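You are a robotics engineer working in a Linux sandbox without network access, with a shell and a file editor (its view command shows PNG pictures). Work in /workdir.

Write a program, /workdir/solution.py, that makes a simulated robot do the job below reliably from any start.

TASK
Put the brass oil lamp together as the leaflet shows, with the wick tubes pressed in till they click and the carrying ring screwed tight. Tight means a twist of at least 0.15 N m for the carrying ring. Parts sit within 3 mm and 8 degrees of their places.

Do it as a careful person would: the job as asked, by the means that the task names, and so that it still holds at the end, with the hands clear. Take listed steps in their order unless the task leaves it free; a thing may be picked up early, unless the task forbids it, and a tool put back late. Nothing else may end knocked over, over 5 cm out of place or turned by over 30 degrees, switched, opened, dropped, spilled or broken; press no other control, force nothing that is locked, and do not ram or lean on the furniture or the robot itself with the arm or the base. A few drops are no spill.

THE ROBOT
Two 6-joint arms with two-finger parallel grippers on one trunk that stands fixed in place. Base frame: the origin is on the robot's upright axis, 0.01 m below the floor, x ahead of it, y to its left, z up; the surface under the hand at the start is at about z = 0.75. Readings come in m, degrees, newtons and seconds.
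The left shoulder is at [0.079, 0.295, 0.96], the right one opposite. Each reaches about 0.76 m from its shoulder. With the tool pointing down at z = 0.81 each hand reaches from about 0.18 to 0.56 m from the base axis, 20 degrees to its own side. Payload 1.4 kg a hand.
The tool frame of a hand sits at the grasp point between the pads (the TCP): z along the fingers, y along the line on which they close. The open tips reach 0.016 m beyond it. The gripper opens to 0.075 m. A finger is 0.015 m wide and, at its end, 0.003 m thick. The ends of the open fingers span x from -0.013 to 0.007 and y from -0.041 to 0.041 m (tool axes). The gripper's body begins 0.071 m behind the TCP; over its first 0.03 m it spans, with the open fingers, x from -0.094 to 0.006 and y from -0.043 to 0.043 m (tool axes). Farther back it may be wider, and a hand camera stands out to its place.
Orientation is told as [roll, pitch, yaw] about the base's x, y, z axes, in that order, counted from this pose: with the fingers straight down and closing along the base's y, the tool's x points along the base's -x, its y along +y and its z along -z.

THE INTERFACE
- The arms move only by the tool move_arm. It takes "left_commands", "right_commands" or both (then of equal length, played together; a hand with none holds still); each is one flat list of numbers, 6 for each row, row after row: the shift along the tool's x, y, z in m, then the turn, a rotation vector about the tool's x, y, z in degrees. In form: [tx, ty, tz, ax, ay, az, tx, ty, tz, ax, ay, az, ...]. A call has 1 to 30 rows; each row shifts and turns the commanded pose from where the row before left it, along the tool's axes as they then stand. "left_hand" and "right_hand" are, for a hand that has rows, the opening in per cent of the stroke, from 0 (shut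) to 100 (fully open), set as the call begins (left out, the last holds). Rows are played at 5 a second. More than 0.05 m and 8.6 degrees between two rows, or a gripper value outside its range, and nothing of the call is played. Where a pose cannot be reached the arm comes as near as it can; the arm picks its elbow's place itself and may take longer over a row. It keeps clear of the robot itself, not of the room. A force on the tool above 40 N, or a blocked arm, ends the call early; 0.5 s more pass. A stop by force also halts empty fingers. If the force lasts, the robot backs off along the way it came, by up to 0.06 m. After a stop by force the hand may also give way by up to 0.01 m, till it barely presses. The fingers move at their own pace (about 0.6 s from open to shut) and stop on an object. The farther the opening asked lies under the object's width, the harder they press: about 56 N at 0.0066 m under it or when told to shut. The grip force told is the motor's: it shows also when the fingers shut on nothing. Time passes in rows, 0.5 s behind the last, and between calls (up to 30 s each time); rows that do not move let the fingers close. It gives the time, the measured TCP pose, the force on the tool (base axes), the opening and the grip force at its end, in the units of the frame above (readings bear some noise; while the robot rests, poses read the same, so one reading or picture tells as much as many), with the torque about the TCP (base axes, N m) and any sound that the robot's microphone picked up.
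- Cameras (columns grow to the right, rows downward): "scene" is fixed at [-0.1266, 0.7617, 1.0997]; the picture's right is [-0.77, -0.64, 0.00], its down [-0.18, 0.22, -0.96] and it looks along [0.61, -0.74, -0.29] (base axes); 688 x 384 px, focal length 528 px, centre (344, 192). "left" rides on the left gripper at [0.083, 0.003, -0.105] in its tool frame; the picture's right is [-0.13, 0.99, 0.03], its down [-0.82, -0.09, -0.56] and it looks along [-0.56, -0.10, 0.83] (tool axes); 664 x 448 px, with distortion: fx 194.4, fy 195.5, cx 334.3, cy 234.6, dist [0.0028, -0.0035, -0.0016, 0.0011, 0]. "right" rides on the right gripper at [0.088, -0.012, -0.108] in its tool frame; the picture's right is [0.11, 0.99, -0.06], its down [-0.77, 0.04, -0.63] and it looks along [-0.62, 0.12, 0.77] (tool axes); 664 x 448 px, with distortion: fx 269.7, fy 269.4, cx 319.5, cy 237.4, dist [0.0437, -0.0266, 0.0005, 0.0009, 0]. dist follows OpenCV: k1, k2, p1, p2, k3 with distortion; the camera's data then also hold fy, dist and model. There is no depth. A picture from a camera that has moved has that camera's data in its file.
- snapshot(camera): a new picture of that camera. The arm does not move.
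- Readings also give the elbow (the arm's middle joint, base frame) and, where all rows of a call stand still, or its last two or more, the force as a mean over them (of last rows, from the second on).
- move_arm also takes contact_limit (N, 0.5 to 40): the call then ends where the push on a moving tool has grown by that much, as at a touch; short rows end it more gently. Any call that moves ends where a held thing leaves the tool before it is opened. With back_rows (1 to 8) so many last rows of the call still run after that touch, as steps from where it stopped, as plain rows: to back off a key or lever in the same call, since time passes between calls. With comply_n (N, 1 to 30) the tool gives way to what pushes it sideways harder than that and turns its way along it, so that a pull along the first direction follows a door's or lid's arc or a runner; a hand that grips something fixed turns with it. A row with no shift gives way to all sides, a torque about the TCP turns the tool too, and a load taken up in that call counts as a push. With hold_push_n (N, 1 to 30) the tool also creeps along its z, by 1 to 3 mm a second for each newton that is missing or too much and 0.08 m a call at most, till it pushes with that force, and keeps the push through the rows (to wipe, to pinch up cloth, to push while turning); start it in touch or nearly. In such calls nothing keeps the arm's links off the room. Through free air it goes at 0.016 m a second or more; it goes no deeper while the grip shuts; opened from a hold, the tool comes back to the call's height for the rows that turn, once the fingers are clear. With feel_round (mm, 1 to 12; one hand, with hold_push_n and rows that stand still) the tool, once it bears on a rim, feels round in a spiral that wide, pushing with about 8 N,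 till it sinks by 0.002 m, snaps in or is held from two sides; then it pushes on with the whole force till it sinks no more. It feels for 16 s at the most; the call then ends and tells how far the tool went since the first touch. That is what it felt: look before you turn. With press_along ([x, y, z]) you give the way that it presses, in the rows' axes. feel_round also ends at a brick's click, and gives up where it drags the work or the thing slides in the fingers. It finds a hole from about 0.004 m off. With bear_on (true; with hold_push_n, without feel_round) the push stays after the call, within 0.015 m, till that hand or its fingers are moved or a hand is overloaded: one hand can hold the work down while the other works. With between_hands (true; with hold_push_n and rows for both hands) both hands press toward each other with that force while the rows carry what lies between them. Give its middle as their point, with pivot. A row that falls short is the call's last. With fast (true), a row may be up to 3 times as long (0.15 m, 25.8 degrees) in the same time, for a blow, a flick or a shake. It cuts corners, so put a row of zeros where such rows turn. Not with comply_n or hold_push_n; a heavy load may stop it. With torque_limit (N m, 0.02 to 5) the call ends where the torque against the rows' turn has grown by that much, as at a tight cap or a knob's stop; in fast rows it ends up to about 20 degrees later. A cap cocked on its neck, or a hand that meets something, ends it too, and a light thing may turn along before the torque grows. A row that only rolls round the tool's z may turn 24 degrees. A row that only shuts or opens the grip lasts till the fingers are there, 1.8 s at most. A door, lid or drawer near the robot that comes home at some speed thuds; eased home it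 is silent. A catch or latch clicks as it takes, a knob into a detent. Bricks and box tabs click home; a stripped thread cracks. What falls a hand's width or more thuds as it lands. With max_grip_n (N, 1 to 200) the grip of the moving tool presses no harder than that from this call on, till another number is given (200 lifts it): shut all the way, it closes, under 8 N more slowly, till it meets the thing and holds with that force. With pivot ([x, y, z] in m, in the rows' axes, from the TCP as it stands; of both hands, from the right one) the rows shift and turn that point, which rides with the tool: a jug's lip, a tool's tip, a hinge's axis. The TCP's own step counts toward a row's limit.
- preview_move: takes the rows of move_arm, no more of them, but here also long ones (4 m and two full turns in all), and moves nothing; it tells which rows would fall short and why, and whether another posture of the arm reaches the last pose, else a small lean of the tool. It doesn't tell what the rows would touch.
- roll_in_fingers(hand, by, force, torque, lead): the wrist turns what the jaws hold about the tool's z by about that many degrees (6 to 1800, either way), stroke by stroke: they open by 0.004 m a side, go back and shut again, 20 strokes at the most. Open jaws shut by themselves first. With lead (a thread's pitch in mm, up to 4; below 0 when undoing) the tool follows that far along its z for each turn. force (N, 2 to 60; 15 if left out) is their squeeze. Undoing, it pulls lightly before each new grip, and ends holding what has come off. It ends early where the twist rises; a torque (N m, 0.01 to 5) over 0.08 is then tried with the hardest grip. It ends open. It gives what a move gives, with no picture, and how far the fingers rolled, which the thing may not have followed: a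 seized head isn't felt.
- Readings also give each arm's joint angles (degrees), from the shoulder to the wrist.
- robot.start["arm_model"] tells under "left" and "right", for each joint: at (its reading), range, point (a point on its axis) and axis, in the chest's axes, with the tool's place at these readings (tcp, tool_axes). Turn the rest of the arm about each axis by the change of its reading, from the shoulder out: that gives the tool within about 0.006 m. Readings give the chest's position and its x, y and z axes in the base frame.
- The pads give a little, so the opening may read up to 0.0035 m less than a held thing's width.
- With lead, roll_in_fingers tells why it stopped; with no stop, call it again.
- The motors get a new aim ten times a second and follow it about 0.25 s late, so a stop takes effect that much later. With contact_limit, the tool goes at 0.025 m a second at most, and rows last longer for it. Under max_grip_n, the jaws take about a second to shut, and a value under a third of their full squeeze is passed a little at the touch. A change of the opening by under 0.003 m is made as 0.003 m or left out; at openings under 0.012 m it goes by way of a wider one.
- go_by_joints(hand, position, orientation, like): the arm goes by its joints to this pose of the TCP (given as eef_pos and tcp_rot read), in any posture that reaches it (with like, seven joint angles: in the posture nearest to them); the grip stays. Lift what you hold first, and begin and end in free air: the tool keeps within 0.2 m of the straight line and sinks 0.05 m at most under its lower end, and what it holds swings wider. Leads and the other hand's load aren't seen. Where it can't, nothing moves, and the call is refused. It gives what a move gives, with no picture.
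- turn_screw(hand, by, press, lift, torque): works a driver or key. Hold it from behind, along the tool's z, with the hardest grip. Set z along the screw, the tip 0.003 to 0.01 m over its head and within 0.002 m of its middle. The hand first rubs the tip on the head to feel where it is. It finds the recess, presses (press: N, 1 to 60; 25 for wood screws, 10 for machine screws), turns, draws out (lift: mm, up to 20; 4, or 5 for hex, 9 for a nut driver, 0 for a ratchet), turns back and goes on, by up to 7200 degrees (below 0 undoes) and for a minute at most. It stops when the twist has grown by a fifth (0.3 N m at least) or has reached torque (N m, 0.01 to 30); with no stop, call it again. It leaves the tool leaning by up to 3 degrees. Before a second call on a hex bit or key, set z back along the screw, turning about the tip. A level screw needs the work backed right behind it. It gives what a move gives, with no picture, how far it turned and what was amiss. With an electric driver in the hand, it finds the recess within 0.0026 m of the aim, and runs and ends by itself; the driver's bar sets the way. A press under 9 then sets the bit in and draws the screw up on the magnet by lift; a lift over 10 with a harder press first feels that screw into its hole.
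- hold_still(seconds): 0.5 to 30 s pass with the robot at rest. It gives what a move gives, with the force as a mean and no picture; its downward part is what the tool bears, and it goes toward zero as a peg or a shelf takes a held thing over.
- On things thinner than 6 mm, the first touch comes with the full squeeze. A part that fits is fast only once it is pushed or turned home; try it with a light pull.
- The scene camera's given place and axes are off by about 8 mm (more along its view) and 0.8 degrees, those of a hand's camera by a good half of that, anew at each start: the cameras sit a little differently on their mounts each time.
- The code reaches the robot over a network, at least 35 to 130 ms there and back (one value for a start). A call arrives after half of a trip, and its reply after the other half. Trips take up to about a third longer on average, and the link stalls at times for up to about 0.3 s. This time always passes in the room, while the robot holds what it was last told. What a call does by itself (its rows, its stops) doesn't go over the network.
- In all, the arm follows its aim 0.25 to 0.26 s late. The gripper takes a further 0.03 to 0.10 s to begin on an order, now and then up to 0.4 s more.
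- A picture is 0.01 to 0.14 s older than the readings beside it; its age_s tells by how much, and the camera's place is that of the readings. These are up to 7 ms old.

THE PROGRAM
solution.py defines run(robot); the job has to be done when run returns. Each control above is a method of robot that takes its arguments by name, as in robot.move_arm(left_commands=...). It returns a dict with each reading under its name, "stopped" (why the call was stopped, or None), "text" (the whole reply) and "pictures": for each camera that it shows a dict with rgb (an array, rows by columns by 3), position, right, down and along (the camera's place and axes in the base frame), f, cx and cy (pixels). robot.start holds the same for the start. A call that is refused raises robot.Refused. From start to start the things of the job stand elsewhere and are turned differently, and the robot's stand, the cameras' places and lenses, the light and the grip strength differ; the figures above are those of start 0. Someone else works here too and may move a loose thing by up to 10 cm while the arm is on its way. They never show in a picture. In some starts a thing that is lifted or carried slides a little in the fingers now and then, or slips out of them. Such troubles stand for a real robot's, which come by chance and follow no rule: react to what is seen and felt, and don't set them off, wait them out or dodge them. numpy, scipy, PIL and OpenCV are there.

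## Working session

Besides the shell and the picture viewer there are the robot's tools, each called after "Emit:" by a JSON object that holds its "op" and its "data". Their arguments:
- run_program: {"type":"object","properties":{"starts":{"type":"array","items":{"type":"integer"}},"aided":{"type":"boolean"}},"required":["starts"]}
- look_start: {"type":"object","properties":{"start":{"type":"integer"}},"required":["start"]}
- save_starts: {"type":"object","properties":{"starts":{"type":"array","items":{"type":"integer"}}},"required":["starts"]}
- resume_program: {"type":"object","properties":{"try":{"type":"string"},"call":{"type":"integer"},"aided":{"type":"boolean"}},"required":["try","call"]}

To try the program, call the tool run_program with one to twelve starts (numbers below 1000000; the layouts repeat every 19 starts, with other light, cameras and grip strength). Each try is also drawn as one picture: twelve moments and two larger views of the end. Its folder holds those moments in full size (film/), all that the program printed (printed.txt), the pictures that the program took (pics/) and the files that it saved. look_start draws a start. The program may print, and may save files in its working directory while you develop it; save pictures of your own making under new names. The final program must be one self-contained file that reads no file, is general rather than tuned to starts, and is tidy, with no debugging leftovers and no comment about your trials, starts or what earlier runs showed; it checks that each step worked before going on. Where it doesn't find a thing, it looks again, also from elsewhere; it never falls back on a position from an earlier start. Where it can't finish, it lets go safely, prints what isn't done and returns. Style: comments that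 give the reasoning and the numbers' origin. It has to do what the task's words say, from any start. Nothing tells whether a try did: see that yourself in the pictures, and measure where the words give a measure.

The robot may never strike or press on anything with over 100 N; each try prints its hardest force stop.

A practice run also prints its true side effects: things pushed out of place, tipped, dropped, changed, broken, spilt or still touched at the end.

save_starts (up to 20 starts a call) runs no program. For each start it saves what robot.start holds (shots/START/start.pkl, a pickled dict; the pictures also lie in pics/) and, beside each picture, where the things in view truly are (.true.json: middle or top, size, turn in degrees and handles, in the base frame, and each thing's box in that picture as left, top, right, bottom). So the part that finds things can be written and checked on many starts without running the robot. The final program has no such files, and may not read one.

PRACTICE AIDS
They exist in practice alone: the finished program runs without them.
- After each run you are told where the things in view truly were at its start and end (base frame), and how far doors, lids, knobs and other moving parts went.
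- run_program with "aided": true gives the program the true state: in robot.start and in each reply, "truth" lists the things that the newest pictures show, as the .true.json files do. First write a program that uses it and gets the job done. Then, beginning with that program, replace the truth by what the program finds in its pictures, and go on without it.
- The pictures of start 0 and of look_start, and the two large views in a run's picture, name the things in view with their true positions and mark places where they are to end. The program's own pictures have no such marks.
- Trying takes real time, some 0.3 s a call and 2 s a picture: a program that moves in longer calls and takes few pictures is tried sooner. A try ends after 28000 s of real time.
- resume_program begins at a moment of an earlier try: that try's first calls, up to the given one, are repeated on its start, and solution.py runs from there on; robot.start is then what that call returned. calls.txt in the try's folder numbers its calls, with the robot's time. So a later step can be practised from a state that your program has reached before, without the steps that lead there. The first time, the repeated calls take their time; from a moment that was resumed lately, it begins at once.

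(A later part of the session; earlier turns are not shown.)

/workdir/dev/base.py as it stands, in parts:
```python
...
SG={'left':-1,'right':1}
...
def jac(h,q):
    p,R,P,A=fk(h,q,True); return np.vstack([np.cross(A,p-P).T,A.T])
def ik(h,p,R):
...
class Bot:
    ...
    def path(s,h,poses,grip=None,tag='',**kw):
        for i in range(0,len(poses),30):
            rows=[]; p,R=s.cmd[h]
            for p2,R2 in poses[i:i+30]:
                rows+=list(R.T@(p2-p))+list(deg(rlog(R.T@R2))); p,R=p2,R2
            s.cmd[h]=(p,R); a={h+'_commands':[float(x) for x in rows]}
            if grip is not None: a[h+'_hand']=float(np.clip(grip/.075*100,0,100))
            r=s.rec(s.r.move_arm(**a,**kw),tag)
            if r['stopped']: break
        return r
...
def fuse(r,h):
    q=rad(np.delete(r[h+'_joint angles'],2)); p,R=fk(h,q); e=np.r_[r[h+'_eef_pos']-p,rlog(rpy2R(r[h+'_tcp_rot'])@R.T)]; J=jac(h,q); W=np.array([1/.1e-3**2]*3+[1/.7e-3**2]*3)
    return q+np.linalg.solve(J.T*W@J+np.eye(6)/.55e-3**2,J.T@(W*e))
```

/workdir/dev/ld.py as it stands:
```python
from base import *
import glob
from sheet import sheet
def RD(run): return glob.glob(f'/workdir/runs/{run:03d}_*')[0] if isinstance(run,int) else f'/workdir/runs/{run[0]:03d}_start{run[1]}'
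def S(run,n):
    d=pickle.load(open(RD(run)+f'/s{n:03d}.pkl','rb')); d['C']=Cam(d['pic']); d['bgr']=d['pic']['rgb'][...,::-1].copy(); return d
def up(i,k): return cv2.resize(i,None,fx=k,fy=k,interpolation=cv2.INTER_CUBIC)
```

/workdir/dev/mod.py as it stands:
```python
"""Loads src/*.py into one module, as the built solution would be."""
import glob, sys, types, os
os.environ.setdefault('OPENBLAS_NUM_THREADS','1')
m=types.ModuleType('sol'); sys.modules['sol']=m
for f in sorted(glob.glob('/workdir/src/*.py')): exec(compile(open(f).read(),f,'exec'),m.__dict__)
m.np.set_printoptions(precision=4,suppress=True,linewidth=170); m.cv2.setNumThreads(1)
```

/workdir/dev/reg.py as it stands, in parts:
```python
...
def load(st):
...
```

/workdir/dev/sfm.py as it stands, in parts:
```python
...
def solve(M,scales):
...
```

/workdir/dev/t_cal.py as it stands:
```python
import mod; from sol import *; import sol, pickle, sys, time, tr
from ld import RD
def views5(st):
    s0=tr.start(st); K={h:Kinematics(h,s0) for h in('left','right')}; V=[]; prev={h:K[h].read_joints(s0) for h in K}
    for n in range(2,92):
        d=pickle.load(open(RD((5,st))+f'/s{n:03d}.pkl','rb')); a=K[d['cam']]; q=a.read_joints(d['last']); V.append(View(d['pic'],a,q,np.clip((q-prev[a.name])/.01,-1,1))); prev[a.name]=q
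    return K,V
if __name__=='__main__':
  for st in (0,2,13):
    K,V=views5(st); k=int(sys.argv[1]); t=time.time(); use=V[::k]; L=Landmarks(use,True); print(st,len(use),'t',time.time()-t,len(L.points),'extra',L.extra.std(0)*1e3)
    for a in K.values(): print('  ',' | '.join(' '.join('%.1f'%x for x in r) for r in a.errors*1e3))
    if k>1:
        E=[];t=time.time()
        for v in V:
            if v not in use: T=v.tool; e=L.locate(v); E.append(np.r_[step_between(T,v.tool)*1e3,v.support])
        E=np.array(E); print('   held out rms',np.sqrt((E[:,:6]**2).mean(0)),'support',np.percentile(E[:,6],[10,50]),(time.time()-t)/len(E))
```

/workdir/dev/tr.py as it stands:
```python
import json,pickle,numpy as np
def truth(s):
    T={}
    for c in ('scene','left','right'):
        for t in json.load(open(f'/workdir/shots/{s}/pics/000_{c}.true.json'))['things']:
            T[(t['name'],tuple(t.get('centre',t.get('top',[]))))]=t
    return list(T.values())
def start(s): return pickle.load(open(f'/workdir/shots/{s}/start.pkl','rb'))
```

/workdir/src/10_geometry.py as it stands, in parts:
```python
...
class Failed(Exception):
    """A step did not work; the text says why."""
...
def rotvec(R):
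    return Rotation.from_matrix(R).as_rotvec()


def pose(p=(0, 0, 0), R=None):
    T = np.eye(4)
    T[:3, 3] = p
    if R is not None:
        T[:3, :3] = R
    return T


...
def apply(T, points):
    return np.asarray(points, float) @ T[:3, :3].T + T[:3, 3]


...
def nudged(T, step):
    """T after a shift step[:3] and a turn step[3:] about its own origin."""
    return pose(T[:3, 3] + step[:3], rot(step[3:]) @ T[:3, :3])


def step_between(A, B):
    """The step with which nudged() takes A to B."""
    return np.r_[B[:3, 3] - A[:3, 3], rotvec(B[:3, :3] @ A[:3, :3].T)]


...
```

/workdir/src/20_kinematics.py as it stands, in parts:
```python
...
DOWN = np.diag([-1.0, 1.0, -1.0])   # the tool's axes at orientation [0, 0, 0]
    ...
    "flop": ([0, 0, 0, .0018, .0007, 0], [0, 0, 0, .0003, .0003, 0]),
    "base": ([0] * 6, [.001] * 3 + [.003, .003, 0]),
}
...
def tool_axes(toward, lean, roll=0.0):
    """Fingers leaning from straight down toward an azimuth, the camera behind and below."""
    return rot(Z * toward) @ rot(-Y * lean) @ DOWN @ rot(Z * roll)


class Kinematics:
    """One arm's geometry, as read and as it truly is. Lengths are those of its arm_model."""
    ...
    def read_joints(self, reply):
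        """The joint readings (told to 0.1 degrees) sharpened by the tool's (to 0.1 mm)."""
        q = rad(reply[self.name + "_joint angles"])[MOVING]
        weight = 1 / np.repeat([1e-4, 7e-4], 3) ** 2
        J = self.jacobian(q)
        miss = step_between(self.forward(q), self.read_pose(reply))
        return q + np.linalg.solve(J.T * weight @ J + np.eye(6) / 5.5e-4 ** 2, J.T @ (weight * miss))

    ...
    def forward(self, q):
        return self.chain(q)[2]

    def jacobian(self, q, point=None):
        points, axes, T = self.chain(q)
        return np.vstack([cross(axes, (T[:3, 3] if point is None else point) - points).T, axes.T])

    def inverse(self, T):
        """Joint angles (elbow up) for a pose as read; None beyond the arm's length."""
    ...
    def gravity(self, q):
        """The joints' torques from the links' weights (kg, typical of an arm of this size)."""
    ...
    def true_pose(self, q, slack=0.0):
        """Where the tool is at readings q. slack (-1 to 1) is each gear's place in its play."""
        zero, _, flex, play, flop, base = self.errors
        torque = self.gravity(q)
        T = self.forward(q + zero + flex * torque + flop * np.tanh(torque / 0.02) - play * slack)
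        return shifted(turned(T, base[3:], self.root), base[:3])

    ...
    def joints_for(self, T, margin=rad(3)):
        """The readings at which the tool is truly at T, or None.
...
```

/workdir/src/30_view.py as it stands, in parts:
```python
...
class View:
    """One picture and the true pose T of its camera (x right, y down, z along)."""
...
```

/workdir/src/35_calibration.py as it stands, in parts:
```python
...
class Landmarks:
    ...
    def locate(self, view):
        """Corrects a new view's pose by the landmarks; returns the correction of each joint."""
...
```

View /workdir/start0/pics/000_scene.png

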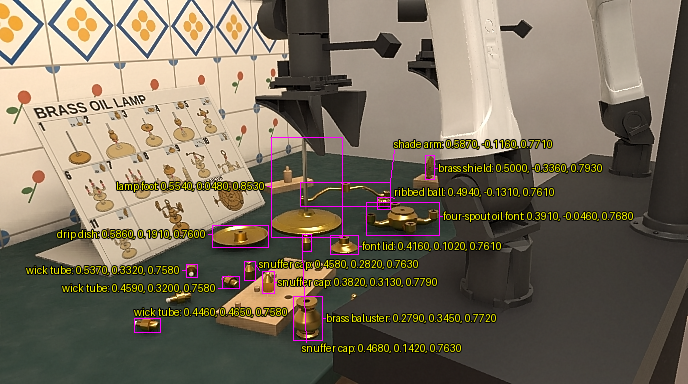

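```bash
cd /workdir/dev && sed -i 's/if v not in use: T=v.tool;/if v not in use: v.T=v.arm.camera_model(v.q,v.slack)[0]; T=v.tool;/' t_cal.py && python t_cal.py 3; ls ../runs/004_start0 ../runs/004_start0/film; cat ../start0/pics/000_scene.json; python -c "
import tr
for t in tr.truth(0): print(t)"
```

```text
0 30 t 4.565723657608032 776 extra [1.1236 0.2178 0.1961 0.2516 0.5182 0.3241]
   -15.9 0.5 9.3 39.5 0.4 47.3 | -1.3 -1.8 -3.0 -2.9 1.6 -0.6 | 0.0 0.6 0.2 5.8 13.3 0.0 | 2.6 1.0 0.5 0.9 1.7 1.1 | 0.0 0.0 0.0 1.8 0.8 0.0 | 0.4 -0.2 -0.2 2.2 2.3 0.0
   16.3 6.1 -4.0 5.8 -1.7 -22.6 | -1.0 1.8 -0.6 7.1 -7.1 -1.3 | 0.0 0.7 0.5 5.8 13.3 0.0 | 2.7 1.2 0.6 0.9 1.6 1.1 | 0.0 0.0 0.0 1.9 0.5 0.0 | -0.4 0.2 0.2 -1.4 -2.3 0.0
   held out rms [0.2244 0.3591 0.175  0.7262 0.9272 1.0167] support [28.7 96.5] 0.09205140670140584
2 30 t 4.658263444900513 807 extra [0.9765 0.2817 0.2351 0.2902 0.424  0.3382]
   -27.2 3.5 3.9 34.3 -4.8 48.8 | -2.0 -0.3 -1.7 1.1 2.3 -0.4 | 0.0 0.8 0.3 6.0 11.5 0.0 | 2.8 1.1 0.4 1.0 1.6 1.1 | 0.0 0.0 0.0 1.9 0.6 0.0 | 0.5 1.6 -0.0 2.9 -2.0 0.0
   17.1 0.5 -3.3 -32.0 -37.4 -41.6 | -4.4 2.4 -2.6 -0.5 -1.0 -1.9 | 0.0 0.7 0.4 5.3 13.5 0.0 | 2.6 1.0 0.4 0.7 1.5 1.1 | 0.0 0.0 0.0 1.8 0.6 0.0 | -0.5 -1.6 0.0 -2.7 2.0 0.0
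   held out rms [0.2112 0.3196 0.1907 0.9775 1.0863 0.9472] support [30.9 83. ] 0.08809166351954142
13 30 t 4.357908725738525 764 extra [1.2693 0.2463 0.1846 0.2532 0.6441 0.4105]
   29.3 6.8 1.1 6.8 36.0 -42.8 | -6.2 -0.8 3.9 -0.6 1.1 -0.2 | 0.0 0.7 0.4 5.6 12.0 0.0 | 2.6 1.2 0.5 0.9 1.7 1.1 | 0.0 0.0 0.0 1.9 0.6 0.0 | -0.5 -1.8 0.5 -1.7 -4.3 0.0
   -12.9 5.5 -4.5 61.0 19.1 -14.8 | -1.6 -1.7 -5.2 -1.6 0.9 0.5 | 0.0 0.5 0.2 5.8 14.5 0.0 | 2.8 1.0 0.4 1.0 1.5 1.1 | 0.0 0.0 0.0 1.8 0.7 0.0 | 0.5 1.8 -0.5 -1.1 4.3 0.0
   held out rms [0.2182 0.462  0.2466 0.851  1.1822 1.2759] support [23.5 71.5] 0.07246321439743042
../runs/004_start0:
calls.txt
film
film.png
log.pkl
pics
printed.txt
s001.pkl
s002.pkl
s003.pkl
s004.pkl
s005.pkl
s006.pkl
s007.pkl
s008.pkl
s009.pkl
s010.pkl
s011.pkl
s012.pkl
s013.pkl
s014.pkl
s015.pkl
s016.pkl
solution.py

../runs/004_start0/film:
00_0s.png
01_7s.png
02_13s.png
03_19s.png
04_26s.png
05_31s.png
06_42s.png
07_44s.png
08_51s.png
09_58s.png
10_58s.png
11_58s.png
{"position": [-0.1266, 0.7617, 1.0997], "right": [-0.7696, -0.6385, 0.0], "down": [-0.1833, 0.2209, -0.9579], "along": [0.6116, -0.7372, -0.287], "f": 527.5, "cx": 344.0, "cy": 192.0, "age_s": 0.021}{'name': 'lamp foot', 'centre': [0.554, 0.048, 0.853], 'size': [0.139, 0.139, 0.207], 'yaw': -158.0, 'tilt': 0, 'foot_top_z': [0.75, 0.956], 'box': [344, 235, 420, 290]}
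{'name': 'brass baluster', 'centre': [0.279, 0.345, 0.772], 'size': [0.034, 0.034, 0.046], 'yaw': 50.0, 'tilt': 0, 'foot_top_z': [0.75, 0.795], 'box': [632, 125, 685, 159]}
{'name': 'drip dish', 'centre': [0.586, 0.191, 0.76], 'size': [0.099, 0.099, 0.02], 'yaw': -63.0, 'tilt': 0, 'foot_top_z': [0.75, 0.769], 'box': [431, 266, 475, 298]}
{'name': 'ribbed ball', 'centre': [0.494, -0.131, 0.761], 'size': [0.029, 0.029, 0.022], 'yaw': 19.0, 'tilt': 0, 'foot_top_z': [0.75, 0.771], 'box': [276, 225, 295, 243]}
{'name': 'four-spout oil font', 'centre': [0.391, -0.046, 0.768], 'size': [0.106, 0.106, 0.038], 'yaw': 2.0, 'tilt': 0, 'foot_top_z': [0.75, 0.787], 'box': [312, 145, 403, 220]}
{'name': 'font lid', 'centre': [0.416, 0.102, 0.761], 'size': [0.048, 0.045, 0.022], 'yaw': 131.0, 'tilt': 0, 'foot_top_z': [0.75, 0.771], 'box': [423, 190, 456, 217]}
{'name': 'snuffer cap', 'centre': [0.382, 0.313, 0.779], 'size': [0.016, 0.016, 0.028], 'yaw': 157.0, 'tilt': 0, 'foot_top_z': [0.765, 0.793], 'box': [575, 198, 598, 214]}
{'name': 'snuffer cap', 'centre': [0.458, 0.282, 0.763], 'size': [0.016, 0.016, 0.028], 'yaw': 122.0, 'tilt': 0, 'foot_top_z': [0.75, 0.777], 'box': [521, 229, 537, 244]}
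{'name': 'snuffer cap', 'centre': [0.468, 0.142, 0.763], 'size': [0.016, 0.016, 0.028], 'yaw': -43.0, 'tilt': 0, 'foot_top_z': [0.75, 0.777], 'box': [443, 228, 457, 242]}
{'name': 'snuffer cap', 'centre': [0.264, 0.268, 0.763], 'size': [0.016, 0.016, 0.028], 'yaw': -4.0, 'tilt': 0, 'foot_top_z': [0.75, 0.777], 'box': [600, 110, 627, 126]}
{'name': 'shade arm', 'centre': [0.587, -0.116, 0.771], 'size': [0.205, 0.02, 0.043], 'yaw': -131.0, 'tilt': 0, 'foot_top_z': [0.75, 0.792], 'box': [243, 239, 329, 303]}
{'name': 'brass shield', 'centre': [0.442, -0.346, 0.793], 'size': [0.011, 0.05, 0.072], 'yaw': -165.0, 'tilt': 0, 'foot_top_z': [0.757, 0.829], 'box': [88, 193, 136, 223]}
{'name': 'brass shield', 'centre': [0.5, -0.336, 0.793], 'size': [0.011, 0.05, 0.072], 'yaw': -171.0, 'tilt': 0, 'foot_top_z': [0.757, 0.829], 'box': [111, 229, 156, 260]}
{'name': 'wick tube', 'centre': [0.459, 0.32, 0.758], 'size': [0.017, 0.017, 0.033], 'yaw': 0.0, 'tilt': 90, 'foot_top_z': [0.75, 0.766], 'box': [540, 229, 557, 246]}
{'name': 'wick tube', 'centre': [0.537, 0.332, 0.758], 'size': [0.017, 0.017, 0.033], 'yaw': 144.0, 'tilt': 90, 'foot_top_z': [0.75, 0.766], 'box': [516, 263, 536, 276]}
{'name': 'wick tube', 'centre': [0.446, 0.465, 0.758], 'size': [0.017, 0.017, 0.033], 'yaw': 26.0, 'tilt': 90, 'foot_top_z': [0.75, 0.766], 'box': [616, 230, 630, 245]}
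```

```bash
cd /workdir/dev && cat sheet.py && rm -f ../tmp/*.png && python -c "
from ld import *
im=[S(4,n)['bgr'] for n in (2,5,8,11)]
cv2.imwrite('../tmp/a.png',np.vstack([np.hstack(im[:2]),np.hstack(im[2:])]))
" && python - <<'E'
import sys; sys.path.insert(0,'/workdir/dev')
from base import *
for run in ('006_start0','007_start0','008_start0','008_start2'):
    L=pickle.load(open(f'/workdir/runs/{run}/log.pkl','rb'))
    for h in SG:
        A=[];B=[]
        for e in L:
            r=e['r']; q=fuse(r,h); qc=ik(h,*e['cmd'][h])
            if qc is None: continue
            A.append(qc-q); B.append(jac(h,q).T@np.r_[r[h+'_ft_force'],r[h+'_torque']])
        A=np.array(A);B=np.array(B)
        if A.std(0).min()<1e-3: continue
        print(run,h,len(A),[ '%.1f(%.2f)'%(np.polyfit(A[:,j],B[:,j],1)[0],np.corrcoef(A[:,j],B[:,j])[0,1]) for j in range(6)])
E
```

```text
import cv2,sys,numpy as np
def sheet(ims,cols,out,scale=1,labels=None):
    h=max(i.shape[0] for i in ims); w=max(i.shape[1] for i in ims)
    rows=(len(ims)+cols-1)//cols
    S=np.zeros((rows*h,cols*w,3),np.uint8)
    for k,i in enumerate(ims):
        S[k//cols*h:k//cols*h+i.shape[0],k%cols*w:k%cols*w+i.shape[1]]=i
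    if scale!=1: S=cv2.resize(S,None,fx=scale,fy=scale,interpolation=cv2.INTER_CUBIC if scale>1 else cv2.INTER_AREA)
    if labels:
        for k,l in enumerate(labels):
            cv2.putText(S,str(l),(int(k%cols*w*scale)+3,int(k//cols*h*scale)+14),0,0.5,(0,0,255),2)
    cv2.imwrite(out,S)
006_start0 left 61 ['-22.3(-0.59)', '-12.3(-0.60)', '-27.6(-0.70)', '-13.2(-0.51)', '3.3(0.39)', '-3.8(-0.75)']
007_start0 left 74 ['-14.0(-0.20)', '-0.4(-0.01)', '-21.3(-0.39)', '-9.4(-0.22)', '-1.1(-0.05)', '-1.6(-0.23)']
```

View /workdir/tmp/a.png

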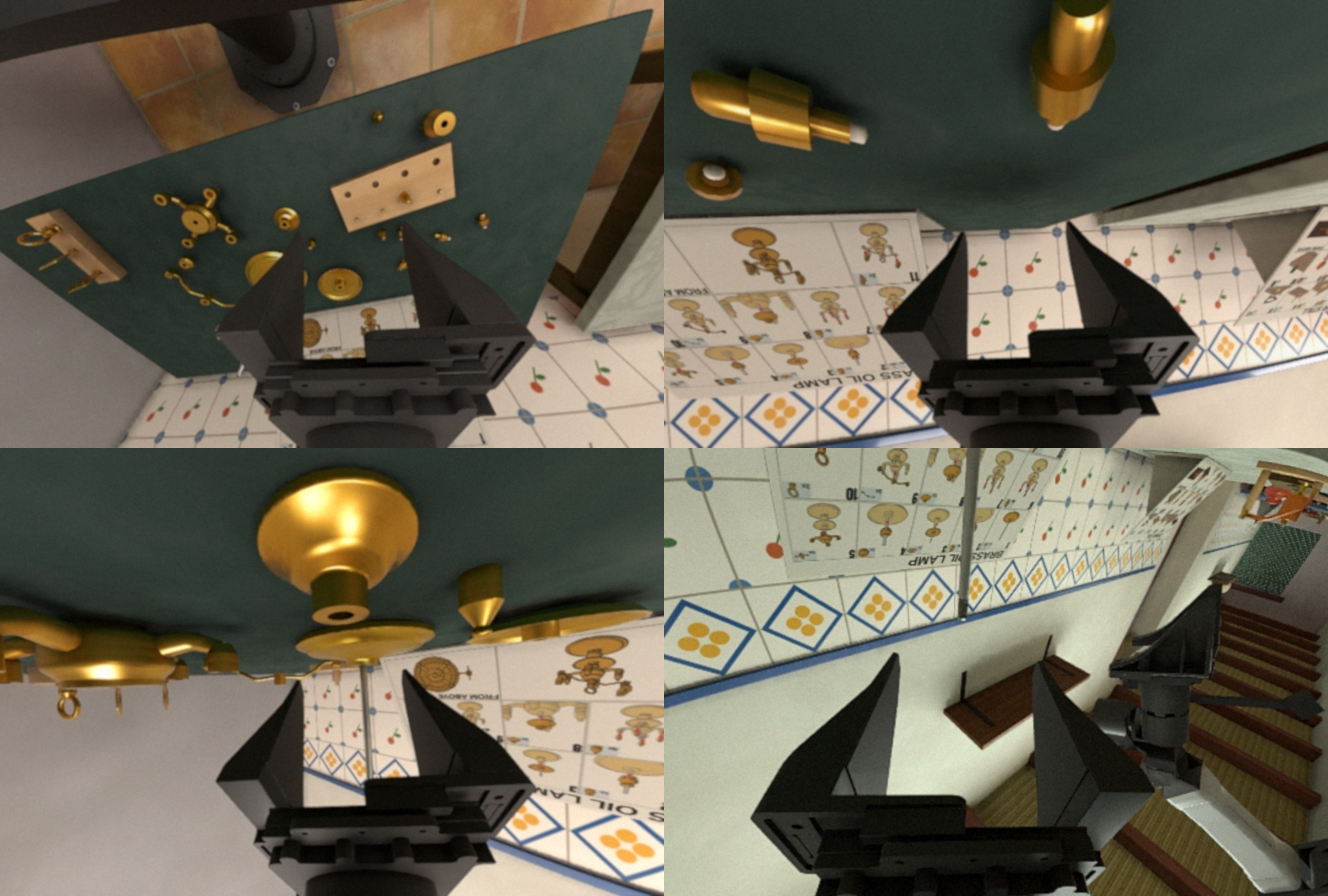

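```bash
cd /workdir && sed -i 's/"base": (\[0\] \* 6, \[.001\] \* 3 + \[.003, .003, 0\])/"base": ([0] * 6, [.004] * 3 + [.004, .004, 0])/' src/20_kinematics.py && cat > solution.py <<'E'
import sys; sys.path.insert(0,'/workdir/dev')
import mod; from sol import *
import pickle
def run(robot):
    K={h:Kinematics(h,robot.start) for h in('left','right')}; rng=np.random.default_rng(1); log=[]
    aim={}; 
    def sync(h,T):
        e=Rotation.from_matrix(T[:3,:3]@DOWN).as_euler('xyz',degrees=True)
        r=robot.go_by_joints(hand=h,position=list(map(float,T[:3,3])),orientation=list(map(float,e)))
        aim[h]=T; print(r['text'][:150].replace('\n',' '),r['time_s'],(K[h].inverse(T)-K[h].read_joints(r))*1e3); return r
    for h,s in(('left',1),('right',-1)): r=sync(h,pose((.33,.3*s,1.08),tool_axes(0,rad(25))))
    def sample(h,near):
        s=1 if h=='left' else -1
        while 1:
            if near is None: T=pose((rng.uniform(.25,.48),s*rng.uniform(.22,.6),rng.uniform(1.03,1.12)),tool_axes(rng.uniform(-.6,.6),rng.uniform(.1,.9),rng.uniform(-.5,.5)))
            else: T=nudged(near,np.r_[rng.normal(0,.02,3),rng.normal(0,.04,3)])
            q=K[h].joints_for(T,rad(6))
            if q is not None and T[2,3]>1.02 and T[0,3]<.5: return q
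    for it in range(72):
        Q={};kw={}; mode=it%3; small=(it//3)%2; n=6 if small else 14
        t=np.arange(1,n+1)/n; u=[t,t*t*(3-2*t),1-(1-t)**1.5][mode]
        for h in K:
            q0=K[h].read_joints(r)
            while 1:
                q1=sample(h,aim[h] if small else None); lead=np.sign(q1-q0)*[.006,.018,.015,.013,.014,.014]
                rows=[];A=aim[h]
                for x in list(u)+[1,1]:
                    B=K[h].forward(q0+(q1-q0)*x+lead); D=inv(A)@B; rows.append(np.r_[D[:3,3],deg(rotvec(D[:3,:3]))]); A=B
                rows=np.array(rows)
                if norm(rows[:,:3],axis=1).max()<.049 and norm(rows[:,3:],axis=1).max()<8.5: break
            aim[h]=A; kw[h+'_commands']=rows.ravel().tolist(); Q[h]=(q0,q1+lead)
        r=robot.move_arm(**kw)
        if r['stopped']: print(it,r['stopped'])
        for h in K: log.append(dict(h=h,it=it,mode=mode,small=small,q0=Q[h][0],aim=Q[h][1],q=K[h].read_joints(r),tau=K[h].gravity(Q[h][1]),w=np.r_[r[h+'_ft_force'],r[h+'_torque']],t=r['time_s']))
    pickle.dump(log,open('log.pkl','wb'))
    for h in K: sync(h,aim[h])
E
```

```text
(no output)
```

Emit:
{"op": "run_program", "data": {"starts": [0,2]}}

```text
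start 0: the program ran to its end; ended at 217 s after 76 calls; force stops 0; side effects: none; picture: runs/009_start0/film.png
truly, at the start (base frame, m): lamp foot middle [0.554, 0.048, 0.853], turned -158.0 degrees; brass baluster middle [0.279, 0.345, 0.772], turned 50.0 degrees; drip dish middle [0.586, 0.191, 0.76], turned -63.0 degrees; ribbed ball middle [0.494, -0.131, 0.761], turned 19.0 degrees; four-spout oil font middle [0.391, -0.046, 0.768], turned 2.0 degrees; font lid middle [0.416, 0.102, 0.761], turned 131.0 degrees; snuffer cap middle [0.382, 0.313, 0.779], turned 157.0 degrees; snuffer cap middle [0.458, 0.282, 0.763], turned 122.0 degrees; snuffer cap middle [0.468, 0.142, 0.763], turned -43.0 degrees; snuffer cap middle [0.264, 0.268, 0.763], turned -4.0 degrees; shade arm middle [0.587, -0.116, 0.771], turned -131.0 degrees; brass shield middle [0.442, -0.346, 0.793], turned -165.0 degrees; brass shield middle [0.5, -0.336, 0.793], turned -171.0 degrees; wick tube middle [0.459, 0.32, 0.758], turned 0.0 degrees; wick tube middle [0.537, 0.332, 0.758], turned 144.0 degrees; wick tube middle [0.446, 0.465, 0.758], turned 26.0 degrees
truly, at the end (base frame, m): lamp foot middle [0.554, 0.048, 0.853], turned -158.0 degrees; brass baluster middle [0.279, 0.345, 0.772], turned 50.0 degrees; drip dish middle [0.586, 0.191, 0.76], turned -63.0 degrees; ribbed ball middle [0.494, -0.131, 0.761], turned 19.0 degrees; four-spout oil font middle [0.391, -0.046, 0.768], turned 2.0 degrees; font lid middle [0.416, 0.102, 0.761], turned 131.0 degrees; snuffer cap middle [0.382, 0.313, 0.779], turned 157.0 degrees; snuffer cap middle [0.458, 0.282, 0.763], turned 122.0 degrees; snuffer cap middle [0.468, 0.142, 0.763], turned -43.0 degrees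; snuffer cap middle [0.264, 0.268, 0.763], turned -4.0 degrees; shade arm middle [0.587, -0.116, 0.771], turned -131.0 degrees; brass shield middle [0.442, -0.346, 0.793], turned -165.0 degrees; brass shield middle [0.5, -0.336, 0.793], turned -171.0 degrees; wick tube middle [0.459, 0.32, 0.758], turned 0.0 degrees; wick tube middle [0.537, 0.332, 0.758], turned 144.0 degrees; wick tube middle [0.446, 0.465, 0.758], turned 26.0 degrees
time_s: 1.0 left_eef_pos: [0.3268, 0.2982, 1.0834] left_tcp_rot: [-1.0, -25.6, 1.9] left_ft_force: [-1.6, -0.4, -1.4] left_torque: [-0.02, -0.04, 0.0] 1.0 [ -0.2678  16.3264  -1.3924  -4.2632   2.3164 -29.8755]
time_s: 2.1 left_eef_pos: [0.3279, 0.2994, 1.0812] left_tcp_rot: [-0.3, -25.1, 0.4] left_ft_force: [-1.8, 0.3, 0.1] left_torque: [-0.01, 0.03, -0.03]  2.1 [ -5.2652  11.6256  28.3797 -25.5275   1.7446 -50.4833]
time_s: 216.3 left_eef_pos: [0.3953, 0.4857, 1.1042] left_tcp_rot: [31.9, -26.3, -25.9] left_ft_force: [0.7, -1.0, -0.7] left_torque: [-0.03, -0.02, - 216.3 [ -4.6123 -20.0142 -16.2999   8.0943  15.4523  -9.9239]
time_s: 217.0 left_eef_pos: [0.3952, 0.4859, 1.1042] left_tcp_rot: [31.9, -26.3, -25.9] left_ft_force: [0.7, -1.0, -1.4] left_torque: [-0.02, -0.06, - 217.0 [  3.3805 -16.3581  20.6761 -21.7356 -18.2764 -11.3069]

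start 2: the program ran to its end; ended at 223 s after 76 calls; force stops 0; side effects: none; picture: runs/009_start2/film.png
truly, at the start (base frame, m): lamp foot middle [0.612, 0.007, 0.829], turned -92.0 degrees; brass baluster middle [0.664, 0.429, 0.753], turned -7.0 degrees; drip dish middle [0.698, 0.244, 0.74], turned -26.0 degrees; ribbed ball middle [0.394, 0.339, 0.741], turned 165.0 degrees; four-spout oil font middle [0.483, -0.184, 0.749], turned 36.0 degrees; font lid middle [0.553, 0.103, 0.741], turned 72.0 degrees; snuffer cap middle [0.473, 0.085, 0.744], turned -15.0 degrees; snuffer cap middle [0.488, 0.043, 0.744], turned -164.0 degrees; snuffer cap middle [0.544, 0.194, 0.744], turned 123.0 degrees; snuffer cap middle [0.65, 0.346, 0.744], turned -86.0 degrees; shade arm middle [0.713, 0.031, 0.751], turned -84.0 degrees; brass shield middle [0.559, -0.351, 0.772], turned 175.0 degrees; brass shield middle [0.616, -0.356, 0.772], turned -100.0 degrees; wick tube middle [0.594, 0.216, 0.739], turned -99.0 degrees; wick tube middle [0.586, 0.272, 0.739], turned 179.0 degrees; wick tube middle [0.478, 0.16, 0.739], turned -99.0 degrees
truly, at the end (base frame, m): lamp foot middle [0.612, 0.007, 0.829], turned -92.0 degrees; brass baluster middle [0.664, 0.429, 0.753], turned -7.0 degrees; drip dish middle [0.698, 0.244, 0.74], turned -26.0 degrees; ribbed ball middle [0.394, 0.339, 0.741], turned 165.0 degrees; four-spout oil font middle [0.483, -0.184, 0.749], turned 36.0 degrees; font lid middle [0.553, 0.103, 0.741], turned 72.0 degrees; snuffer cap middle [0.473, 0.085, 0.744], turned -15.0 degrees; snuffer cap middle [0.488, 0.043, 0.744], turned -164.0 degrees; snuffer cap middle [0.544, 0.194, 0.744], turned 123.0 degrees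; snuffer cap middle [0.65, 0.346, 0.744], turned -86.0 degrees; shade arm middle [0.713, 0.031, 0.751], turned -84.0 degrees; brass shield middle [0.559, -0.351, 0.772], turned 175.0 degrees; brass shield middle [0.616, -0.356, 0.772], turned -100.0 degrees; wick tube middle [0.594, 0.216, 0.739], turned -99.0 degrees; wick tube middle [0.586, 0.272, 0.739], turned 179.0 degrees; wick tube middle [0.478, 0.16, 0.739], turned -99.0 degrees
time_s: 1.1 left_eef_pos: [0.3224, 0.3038, 1.0759] left_tcp_rot: [1.2, -23.0, -2.8] left_ft_force: [-0.4, -0.1, -1.1] left_torque: [0.03, 0.02, -0.02] 1.1 [  6.8582   1.631  -10.4724 -25.1742   1.4114  50.8723]
time_s: 2.3 left_eef_pos: [0.3251, 0.3011, 1.0766] left_tcp_rot: [0.3, -23.7, -0.8] left_ft_force: [0.2, 0.0, -1.1] left_torque: [0.02, 0.03, -0.02] l 2.3 [ -1.5527  20.0766   1.0592  16.6373   3.3131 -31.1859]
time_s: 221.7 left_eef_pos: [0.3971, 0.4857, 1.1018] left_tcp_rot: [31.9, -26.4, -25.9] left_ft_force: [-0.6, 0.3, -1.9] left_torque: [-0.03, -0.06, 0 221.7 [ -6.2074 -21.8397 -25.1939  20.1168  15.5714 -10.7383]
time_s: 222.5 left_eef_pos: [0.3971, 0.4857, 1.1019] left_tcp_rot: [31.9, -26.4, -25.9] left_ft_force: [0.3, 0.3, -1.4] left_torque: [-0.02, -0.07, 0. 222.5 [  4.518  -18.7839  15.0499 -13.1598 -12.148  -12.7065]
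```

```bash
cd /workdir/dev && cat > t_fric.py <<'E'
import pickle,numpy as np
np.set_printoptions(precision=1,suppress=True,linewidth=170)
for j in range(6):
  print('J',j+1); allr=[]
  for st in (0,2):
    L=pickle.load(open(f'/workdir/runs/009_start{st}/log.pkl','rb'))
    for h in('left','right'):
        E=[e for e in L if e['h']==h and abs(e['q'][j]-e['q0'][j])>.012]
        s=np.array([np.sign(e['q'][j]-e['q0'][j]) for e in E]); tau=np.array([e['tau'][j] for e in E]); y=np.array([(e['aim']-e['q'])[j] for e in E])*1e3
        A=np.c_[s,s*0+1]
        if j in(1,2,3,4): A=np.c_[A,s*(abs(tau)-abs(tau).mean()),tau-tau.mean()]
        c=np.linalg.lstsq(A,y,rcond=None)[0]; r=y-A@c
        print('  ',st,h[0],len(E),c,'sd %.1f'%r.std(),'tau %.2f+-%.2f'%(tau.mean(),tau.std()))
        allr+=[(e['mode'],e['small'],x*k,abs(e['q'][j]-e['q0'][j])) for e,x,k in zip(E,r,s)]
  a=np.array(allr); print('   by mode/small',['%.1f+-%.1f'%(a[(a[:,0]==m)&(a[:,1]==s),2].mean(),a[(a[:,0]==m)&(a[:,1]==s),2].std()) for s in(0,1) for m in range(3)])
  print('   by size',['%.1f+-%.1f'%(a[k,2].mean(),a[k,2].std()) for lo,hi in((0,.025),(.025,.05),(.05,.1),(.1,.2),(.2,.4),(.4,9)) for k in [(a[:,3]>lo)&(a[:,3]<hi)]])
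E
python t_fric.py
```

```text
J 1
   0 l 67 [ 6.5 -2.3] sd 3.9 tau 0.00+-0.00
   0 r 68 [ 9.2 -0.9] sd 3.0 tau 0.00+-0.00
   2 l 69 [7.7 1.4] sd 2.2 tau 0.00+-0.00
   2 r 68 [6.9 1.9] sd 2.6 tau 0.00+-0.00
   by mode/small ['-0.6+-3.2', '0.5+-2.8', '0.2+-2.6', '0.3+-2.7', '-0.1+-3.3', '-0.4+-3.3']
   by size ['-0.6+-2.8', '0.8+-2.8', '0.5+-2.9', '-0.6+-3.5', '-0.0+-2.5', '-0.1+-2.9']
J 2
   0 l 67 [17.9 -3.   2.6 -0.4] sd 3.6 tau 5.35+-2.11
   0 r 62 [15.  -5.7  2.2 -0.7] sd 3.3 tau 4.67+-2.40
   2 l 68 [18.  -4.4  2.3 -0.3] sd 3.3 tau 5.37+-2.09
   2 r 66 [17.  -4.6  2.3 -0.5] sd 3.4 tau 4.72+-2.43
   by mode/small ['-1.2+-3.8', '0.5+-3.2', '0.1+-3.7', '0.2+-2.5', '0.0+-3.5', '0.7+-3.2']
   by size ['-0.8+-3.1', '0.2+-3.5', '0.2+-3.0', '0.5+-2.9', '0.7+-3.0', '-1.0+-4.1']
J 3
   0 l 69 [17.8 -3.3  3.8  2.8] sd 5.8 tau 5.32+-0.32
   0 r 68 [16.7  4.6  4.5 -0.3] sd 6.0 tau 5.36+-0.33
   2 l 69 [17.4 -4.1  5.4  1.8] sd 4.9 tau 5.32+-0.32
   2 r 67 [17.7 -1.7  0.2  2.7] sd 5.3 tau 5.36+-0.33
   by mode/small ['0.9+-5.8', '0.8+-4.7', '-0.1+-6.1', '-0.1+-5.0', '-1.3+-6.3', '-0.2+-4.3']
   by size ['-2.1+-4.4', '-1.7+-5.2', '0.8+-5.8', '-0.5+-4.7', '0.8+-4.6', '0.6+-6.6']
J 4
   0 l 69 [13.5 -0.7  3.7  1. ] sd 5.6 tau 0.82+-0.25
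   0 r 69 [15.6 -5.6  6.8 -0.9] sd 4.7 tau 0.77+-0.28
   2 l 69 [16.4  0.6  8.5  0.5] sd 4.4 tau 0.82+-0.24
   2 r 70 [16.6 -1.3  4.9  1.9] sd 6.4 tau 0.75+-0.27
   by mode/small ['1.1+-6.3', '0.0+-6.1', '-1.0+-5.7', '-0.0+-4.0', '0.2+-4.5', '-0.3+-4.7']
   by size ['-3.4+-7.6', '-1.9+-7.2', '-0.8+-4.5', '1.8+-4.2', '1.6+-4.0', '1.2+-4.2']
J 5
   0 l 69 [ 15.   -3.3   1.8 -15.7] sd 3.3 tau 0.05+-0.12
   0 r 63 [ 15.3  -1.5   8.5 -12.2] sd 3.2 tau 0.06+-0.15
   2 l 71 [ 14.    1.1  15.3 -17.5] sd 2.8 tau 0.05+-0.11
   2 r 66 [15.2  1.  13.7 -6.1] sd 3.0 tau 0.07+-0.14
   by mode/small ['0.2+-2.4', '-0.7+-3.1', '-0.4+-2.9', '1.3+-2.6', '-0.0+-3.6', '-0.2+-3.2']
   by size ['0.4+-3.0', '-0.1+-3.2', '-0.1+-3.0', '-0.5+-3.2', '0.4+-3.1', '0.1+-2.8']
J 6
   0 l 67 [12.1 -1.8] sd 3.9 tau -0.00+-0.00
   0 r 68 [14.6 -1.1] sd 2.9 tau 0.00+-0.00
   2 l 67 [12.7  2.6] sd 2.6 tau -0.00+-0.00
   2 r 68 [13.9  2.1] sd 3.3 tau 0.00+-0.00
   by mode/small ['-0.3+-3.3', '-0.0+-2.7', '0.0+-3.1', '0.8+-2.8', '0.6+-3.7', '-1.0+-3.2']
   by size ['0.1+-3.2', '0.1+-3.2', '0.6+-3.6', '-0.6+-3.2', '-0.7+-1.9', '0.3+-3.2']
```

```bash
cd /workdir/dev && cat > t_fric2.py <<'E'
import mod; from sol import *
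import pickle,tr
np.set_printoptions(precision=1,suppress=True,linewidth=170)
for st in (0,2):
    L=pickle.load(open(f'/workdir/runs/009_start{st}/log.pkl','rb'))
    for h in('left','right'):
        K=Kinematics(h,tr.start(st))
        E=[e for e in L if e['h']==h]; R=[];A=[]
        for e in E:
            s=np.sign(e['q']-e['q0']); lag=np.array([7.5,5,0,11,13.5,13.3])+abs(e['tau'])*[0,2.35,3.25,6,10,0]
            r=(e['aim']-e['q'])*1e3-s*lag-e['tau']*[0,-.7,0,0,-14,0]; r[abs(e['q']-e['q0'])<.012]=np.nan; R.append(r); A.append(np.linalg.inv(K.jacobian(e['q'],np.array([.35,-.4*K.sign,1.07]))))
        R=np.array(R); A=np.array(A); print(st,h)
        for k in range(0,72,12):
            r=R[k:k+12].ravel(); a=A[k:k+12].reshape(-1,6); g=~np.isnan(r); c=np.linalg.lstsq(a[g],r[g],rcond=None)[0]
            print('  ',np.nanmean(R[k:k+12],0),np.nanstd(R[k:k+12],0),c)
E
python t_fric2.py; head -c 1500 ../runs/009_start0/calls.txt
```

```text
0 left
   [-0.7 -1.2 -1.5 -6.1 -1.6  0.8] [3.6 5.  8.  8.9 2.5 3.1] [ 1.1 -0.2 -0.1 -2.4 -4.2  1.2]
   [ 0.7  0.2 -4.7  4.2 -0.6 -1.7] [2.4 2.1 4.5 3.7 3.7 3.1] [-0.1 -0.4  1.2 -0.4 -1.4 -1.1]
   [-0.4  2.  -4.6  1.2 -2.2 -0.2] [1.6 4.4 8.2 4.7 3.5 3. ] [ 0.9  0.3  1.1  0.4 -3.9 -1.8]
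   [-2.6  0.3 -1.1 -1.1 -3.1 -2. ] [1.9 2.9 3.2 4.6 2.3 3.4] [ 0.1  0.6  0.1 -0.8 -1.6 -1. ]
   [-3.4  2.8 -4.  -0.4 -1.8 -3.4] [3.1 2.6 4.7 5.  3.3 2.8] [ 0.7  1.2  0.6  0.8 -2.4  0.1]
   [-7.4  1.8 -3.6 -0.9 -4.7 -5.9] [4.2 2.6 3.9 4.  3.4 4.5] [ 0.2  1.6  0.1 -1.  -1.1 -0.4]
0 right
   [ 1.9 -1.9  0.5 -2.9  1.5  0.4] [2.6 2.7 3.3 2.8 1.8 3.2] [ 0.1  0.3  0.4 -0.9 -2.5  0.3]
   [-1.1 -2.1  6.5 -6.  -0.1 -1.2] [3.1 3.7 8.1 4.9 2.8 2.3] [-0.4 -0.2 -1.6  1.4  2.6  0.2]
   [-3.4 -0.7  0.7 -2.5 -2.2 -2.7] [2.7 2.6 3.4 3.7 1.9 1.8] [-0.2 -1.   0.1 -1.2 -2.7 -1. ]
   [ 0.6 -3.9  6.  -8.4  0.8 -0.2] [2.6 3.  7.2 4.8 3.  2.8] [ 0.5 -0.1 -0.4 -2.1 -4.5  2.3]
   [-0.9 -2.6  7.3 -7.4 -0.5 -0.4] [3.7 2.5 3.2 3.5 3.7 3. ] [-0.1 -0.1 -0.6 -0.9 -3.5  0.1]
   [-2.4 -3.9  7.2 -6.8 -2.4 -2.4] [3.3 4.8 4.7 4.7 3.5 4.1] [-0.5 -0.3 -1.6  1.4 -0.8  1.6]
2 left
   [ 2.4 -0.7 -5.2 -0.2  2.4  3.2] [1.9 3.2 7.4 7.2 1.9 2.1] [ 0.7 -0.5  1.   1.2 -3.8  1.8]
   [ 1.   2.3 -7.5  3.2  0.7  1.9] [1.7 2.6 3.5 3.3 3.  2.6] [ 0.6 -0.2  1.3  0.  -1.8  0.8]
   [-0.1  0.1 -2.7 -0.2 -0.9  1.7] [1.3 3.2 3.2 3.4 2.2 2.2] [ 0.7 -0.1  1.  -0.3 -4.4  1.8]
   [ 0.8 -0.1 -4.1 -0.2  2.4  2.3] [2.4 3.3 4.5 4.2 2.9 2.3] [ 0.6  0.1  1.4  2.1 -4.2  3. ]
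   [ 2.  -1.  -2.3 -0.9  2.3  2.4] [2.  2.7 3.4 2.3 2.1 2.9] [ 0.2 -0.4  0.8  1.7 -2.2  0.9]
   [ 2.1 -4.4 -1.2  0.1  2.4  3.2] [2.4 2.1 3.5 2.9 3.  3.2] [-0.3 -0.4  1.4  2.3 -4.2  0.8]
2 right
   [ 0.8  0.8 -4.7 -2.  -0.8  0.2] [2.6 1.8 5.8 9.  2.4 3.2] [ 1.   0.2  0.8 -0.3 -3.1  1.5]
   [ 0.8  0.4 -0.6 -3.1  0.8  0.5] [2.  4.7 6.9 6.5 2.6 2.5] [ 0.2  0.1 -0.1 -0.7 -0.8 -0.7]
   [ 2.7 -2.9  2.  -3.4  4.   3.8] [2.8 3.3 3.8 3.8 1.8 2.1] [ 0.2  0.7 -0.1 -1.3 -0.1 -1.4]
   [ 2.5  0.7 -4.4  0.8  0.8  2.4] [2.6 2.3 2.5 3.6 3.1 3.1] [ 0.3  0.7  0.9  0.  -2.   0.5]
   [ 1.8 -2.3 -2.6  0.9  3.1  1.3] [2.9 2.6 4.2 3.2 3.  3.3] [-0.1  0.3  0.9 -2.2 -0.9 -0.8]
   [ 2.8 -4.3 -2.5 -0.9  3.3  4.4] [2.6 3.3 5.3 9.2 3.  3.1] [-0.2  0.6  0.2 -1.9  0.7 -0.8]
1 1.0 s go_by_joints
2 2.1 s go_by_joints
3 5.9 s move_arm
4 9.7 s move_arm
5 13.4 s move_arm
6 15.6 s move_arm
7 17.7 s move_arm
8 19.9 s move_arm
9 23.7 s move_arm
10 27.4 s move_arm
11 31.2 s move_arm
12 33.4 s move_arm
13 35.5 s move_arm
14 37.7 s move_arm
15 41.4 s move_arm
16 45.3 s move_arm
17 49.1 s move_arm
18 51.2 s move_arm
19 53.4 s move_arm
20 55.5 s move_arm
21 59.3 s move_arm
22 63.1 s move_arm
23 66.8 s move_arm
24 69.0 s move_arm
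25 71.2 s move_arm
26 73.3 s move_arm
27 77.1 s move_arm
28 80.8 s move_arm
29 84.6 s move_arm
30 86.8 s move_arm
31 88.9 s move_arm
32 91.1 s move_arm
33 94.8 s move_arm
34 98.6 s move_arm
35 102.4 s move_arm
36 104.5 s move_arm
37 106.7 s move_arm
38 108.8 s move_arm
39 112.6 s move_arm
40 116.4 s move_arm
41 120.1 s move_arm
42 122.3 s move_arm
43 124.5 s move_arm
44 126.6 s move_arm
45 130.4 s move_arm
46 134.2 s move_arm
47 137.9 s move_arm
48 140.1 s move_arm
49 142.2 s move_arm
50 144.4 s move_arm
51 148.2 s move_arm
52 151.9 s move_arm
53 155.7 s move_arm
54 157.9 s move_arm
55 160.0 s move_arm
56 162.2 s move_arm
57 165.9 s move_arm
58 169.7 s move_arm
59 173.5 s move_arm
60 175.6 s move_arm
61 177.8 s move_arm
62 179.9 s move_arm
63 183.7 s move_arm
64 187.5 s move_arm
65 191.2 s move_arm
66 193.4 s move_arm
67 195.6 s move_arm
68 197.7 s move_arm
69 201.5 s move_arm
70 205.2 s move_arm
71 209.0 s move_arm
72 211.2 s move_arm
73 213.3 s move_arm
74 215.5 s move_arm
75 216.3 s go_by_joints
76 217.0 s go_by_joints
```

```bash
cd /workdir && cat > src/40_arm.py <<'E'
# ------------------------------------------------------------------ motion

class Arm(Kinematics):
    """One arm and its hand. Poses are true ones, joint angles are as read.

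    A joint is a soft spring with dry friction: it slides only while its aim leads it by
    more than its lag, and sticks otherwise. So joints that are to move get that lead,
    and the others are aimed at where they stand, which leaves them still."""

    STIFFNESS = np.array([80, 80, 80, 10, 10, 10.0])                 # N m / rad
    LAG = np.array([.0075, .005, 0, .011, .0135, .0133])             # rad, unloaded
    LAG_BY_LOAD = np.array([0, .00235, .00325, .006, .010, 0])       # rad / N m
    SAG_BY_LOAD = np.array([0, -.0007, 0, 0, -.014, 0])              # rad / N m
    # Steps finer than a stick-slip jump are made by taps of one row. A tap moves a joint
    # by TAP_GAIN of what it has beyond the lag and TAP_FLOOR.
    TAP_FLOOR = np.array([.010, .018, .012, .007, .006, .006])
    TAP_GAIN = np.array([.4, .65, 1.0, .5, .35, .4])

    def __init__(self, name, rig):
        super().__init__(name, rig.robot.start)
        self.rig = rig
        self.slack = np.zeros(6)
        self.tap_floor = np.array([self.TAP_FLOOR] * 2)
        self.aim = self.held = None
        self.read(rig.robot.start)

    def read(self, reply):
        self.q = self.read_joints(reply)
        self.opening = reply[self.name + "_opening"]
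        self.force = np.array(reply[self.name + "_ft_force"])

    @property
    def tool(self):
        return self.true_pose(self.q, self.slack)

    def friction(self, q):
        """The middle of each joint's sticking band (as a lead of the aim), and its half width."""
        torque, load = self.gravity(q), np.zeros(6)
        if self.held:
            middle = apply(self.forward(q) @ self.held.in_hand, self.held.shape.middle)
            load = -9.81 * self.held.shape.mass * self.jacobian(q, middle)[2]
        return self.SAG_BY_LOAD * torque - load / self.STIFFNESS, self.LAG + self.LAG_BY_LOAD * np.abs(torque + load)

    def anchor(self):
        """Rows add up and their roundings with them; this sets the aim anew, to where the arm is."""
        aim = self.forward(self.q + self.friction(self.q)[0])
        angles = Rotation.from_matrix(aim[:3, :3] @ DOWN).as_euler("xyz", degrees=True)
        self.rig.call("go_by_joints", hand=self.name, position=aim[:3, 3].tolist(), orientation=angles.tolist())
        self.aim = aim

    def play(self, aims, opening=None, **options):
        """Aims the joints at these angles, one row each."""
        if self.aim is None:
            self.anchor()
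        rows = []
        for q in aims:
            start, end = self.aim, self.forward(np.clip(q, self.low + 0.005, self.high - 0.005))
            step = step_between(start, end)
            count = int(max(norm(step[:3]) / 0.049, norm(step[3:]) / rad(8.5))) + 1
            for k in range(count):
                row = inv(self.aim) @ nudged(start, step * (k + 1) / count)
                rows.append(np.r_[row[:3, 3].round(4), deg(rotvec(row[:3, :3])).round(2)])
                self.aim = self.aim @ pose(rows[-1][:3], rot(rad(rows[-1][3:])))
        if opening is not None:
            options[self.name + "_hand"] = float(np.clip(100 * opening / STROKE, 0, 100))
        for part in np.array_split(rows, -(-len(rows) // 30)):
            reply = self.rig.call("move_arm", **{self.name + "_commands": part.ravel().tolist()}, **options)
            if reply["stopped"]:
                self.aim = None
                raise Failed(f"the {self.name} arm was stopped: {reply['stopped']}")
        return reply

    def follow(self, path, rest=1, **options):
        """Takes the joints along a path, one row for each of its points."""
        path = np.vstack([self.q, path])
        moves = np.ptp(path, axis=0) > 0.003   # less than that is under the least jump
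        way, aims = np.zeros(6), []
        for before, q in zip(path, path[1:]):
            way = np.where(np.abs(q - before) > 1e-5, np.sign(q - before), way) * moves
            self.slack = np.clip(self.slack + (q - before) * moves / self.errors[3], -1, 1)
            middle, lag = self.friction(q)
            aims.append(np.where(moves, q, self.q) + middle + way * lag)
        return self.play(aims + aims[-1:] * rest, **options)

    def line(self, goal, pace=0.012):
        """The joints' path for a straight move at about pace (m a row); None if out of reach."""
        start = self.true_pose(self.q)
        step = step_between(start, goal)
        count = int(max(norm(step[:3]), 0.2 * norm(step[3:])) / pace) + 2
        path = [self.joints_for(nudged(start, step * (1 - (1 - k / count) ** 1.4)), rad(1)) for k in range(1, count + 1)]
        return None if any(q is None for q in path) else np.array(path)

    def glide(self, goal, pace=0.012, **options):
        path = self.line(goal, pace)
        if path is None:
            raise Failed(f"a straight move is out of the {self.name} arm's reach")
        return self.follow(path, **options)

    def tap(self, steps):
        """Moves joints by a few thousandths of a radian, and learns how hard to tap them."""
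        before, way = self.q, np.sign(steps)
        middle, lag = self.friction(before)
        at = (np.int32(way > 0), np.arange(6))
        wide = np.abs(steps) > 0.014
        rest = before + middle + wide * (steps + way * lag)
        extra = np.abs(steps) / self.TAP_GAIN
        self.play([before + middle, np.where(wide, rest, rest + way * (lag + self.tap_floor[at] + extra)), rest])
        moved = (self.q - before) * way
        lesson = np.where(moved < 4e-4, np.minimum(extra + 0.002, 0.008), 0.6 * (extra - moved / self.TAP_GAIN))
        self.rig.trace.append(("tap", self.name, before, steps, way * (self.tap_floor[at] + extra), self.q - before))
        self.tap_floor[at] = np.clip(self.tap_floor[at] + lesson * np.abs(way) * ~wide,
                                     self.TAP_FLOOR - 0.02, self.TAP_FLOOR + 0.03)
        self.slack = np.clip(self.slack + (self.q - before) / self.errors[3], -1, 1)

    def trim(self, point, goal, across, along=0.0015, tries=10):
        """Brings a point of the tool to a goal, within a level and an upright tolerance.

        The wrist's joints have the shortest levers and do the level part, the shoulder
        the upright one. Tells whether it got there."""
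        self.tap_floor += 0.5 * (self.TAP_FLOOR - self.tap_floor)   # the lessons hold nearby only
        for attempt in range(tries + 1):
            place = apply(self.tool, point)
            miss = goal - place
            if norm(miss[:2]) <= across and abs(miss[2]) <= along:
                return True
            J = self.jacobian(self.q + self.errors[0], place)[:3]
            steps = np.zeros(6)
            steps[3:5] = np.linalg.solve(J[:2, 3:5].T @ J[:2, 3:5] + 0.02 ** 2 * np.eye(2), J[:2, 3:5].T @ miss[:2])
            if abs(miss[2] - J[2] @ steps) > 0.8 * along:
                steps[[1, 3, 4]] = np.linalg.solve(J[:, [1, 3, 4]], miss)
            steps[np.abs(steps) * norm(J, axis=0) < 0.5 * min(across, along)] = 0
            if attempt == tries or not steps.any():
                return False
            self.tap(steps * min(1, 0.06 / np.abs(steps).max()))


class Rig:
    """The robot: both arms, their cameras and the microphone."""

    def __init__(self, robot):
        self.robot = robot
        self.arms = [Arm(name, self) for name in ("left", "right")]
        self.landmarks = None
        self.heard = ""
        self.trace = []

    def call(self, control, **arguments):
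        reply = getattr(self.robot, control)(**arguments)
        for arm in self.arms:
            arm.read(reply)
        return reply

    def other(self, arm):
        return self.arms[arm is self.arms[0]]

    def look(self, arm):
        picture = self.robot.snapshot(camera=arm.name)["pictures"][arm.name]
        view = View(picture, arm, arm.q, arm.slack, arm.opening)
        if self.landmarks:
            self.landmarks.locate(view)
        return view
E
cat > solution.py <<'E'
import sys; sys.path.insert(0,'/workdir/dev')
import mod; from sol import *
import pickle
def run(robot):
    rig=Rig(robot); rng=np.random.default_rng(1); out=[]
    for a in rig.arms: a.glide(pose((.33,-.35*a.sign,1.08),tool_axes(0,rad(25))),.03)
    for it in range(16):
      for a in rig.arms:
        while 1:
            T=pose((rng.uniform(.3,.48),-a.sign*rng.uniform(.25,.55),rng.uniform(.9,1.0)),tool_axes(rng.uniform(-.5,.5),rng.uniform(.1,.8),rng.uniform(-.5,.5)))
            if a.line(T) is not None: break
        a.glide(T,.04); e0=(a.tool-T)[:3,3]*1e3; n=len(rig.trace)
        ok=a.trim(0*X,T[:3,3],.00025,.001,14); out.append((e0,len(rig.trace)-n,ok,(a.tool-T)[:3,3]*1e3))
    print([o[1] for o in out], np.array([o[0] for o in out]).std(0))
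    pickle.dump((out,rig.trace),open('log.pkl','wb'))
E
```

```text
(no output)
```

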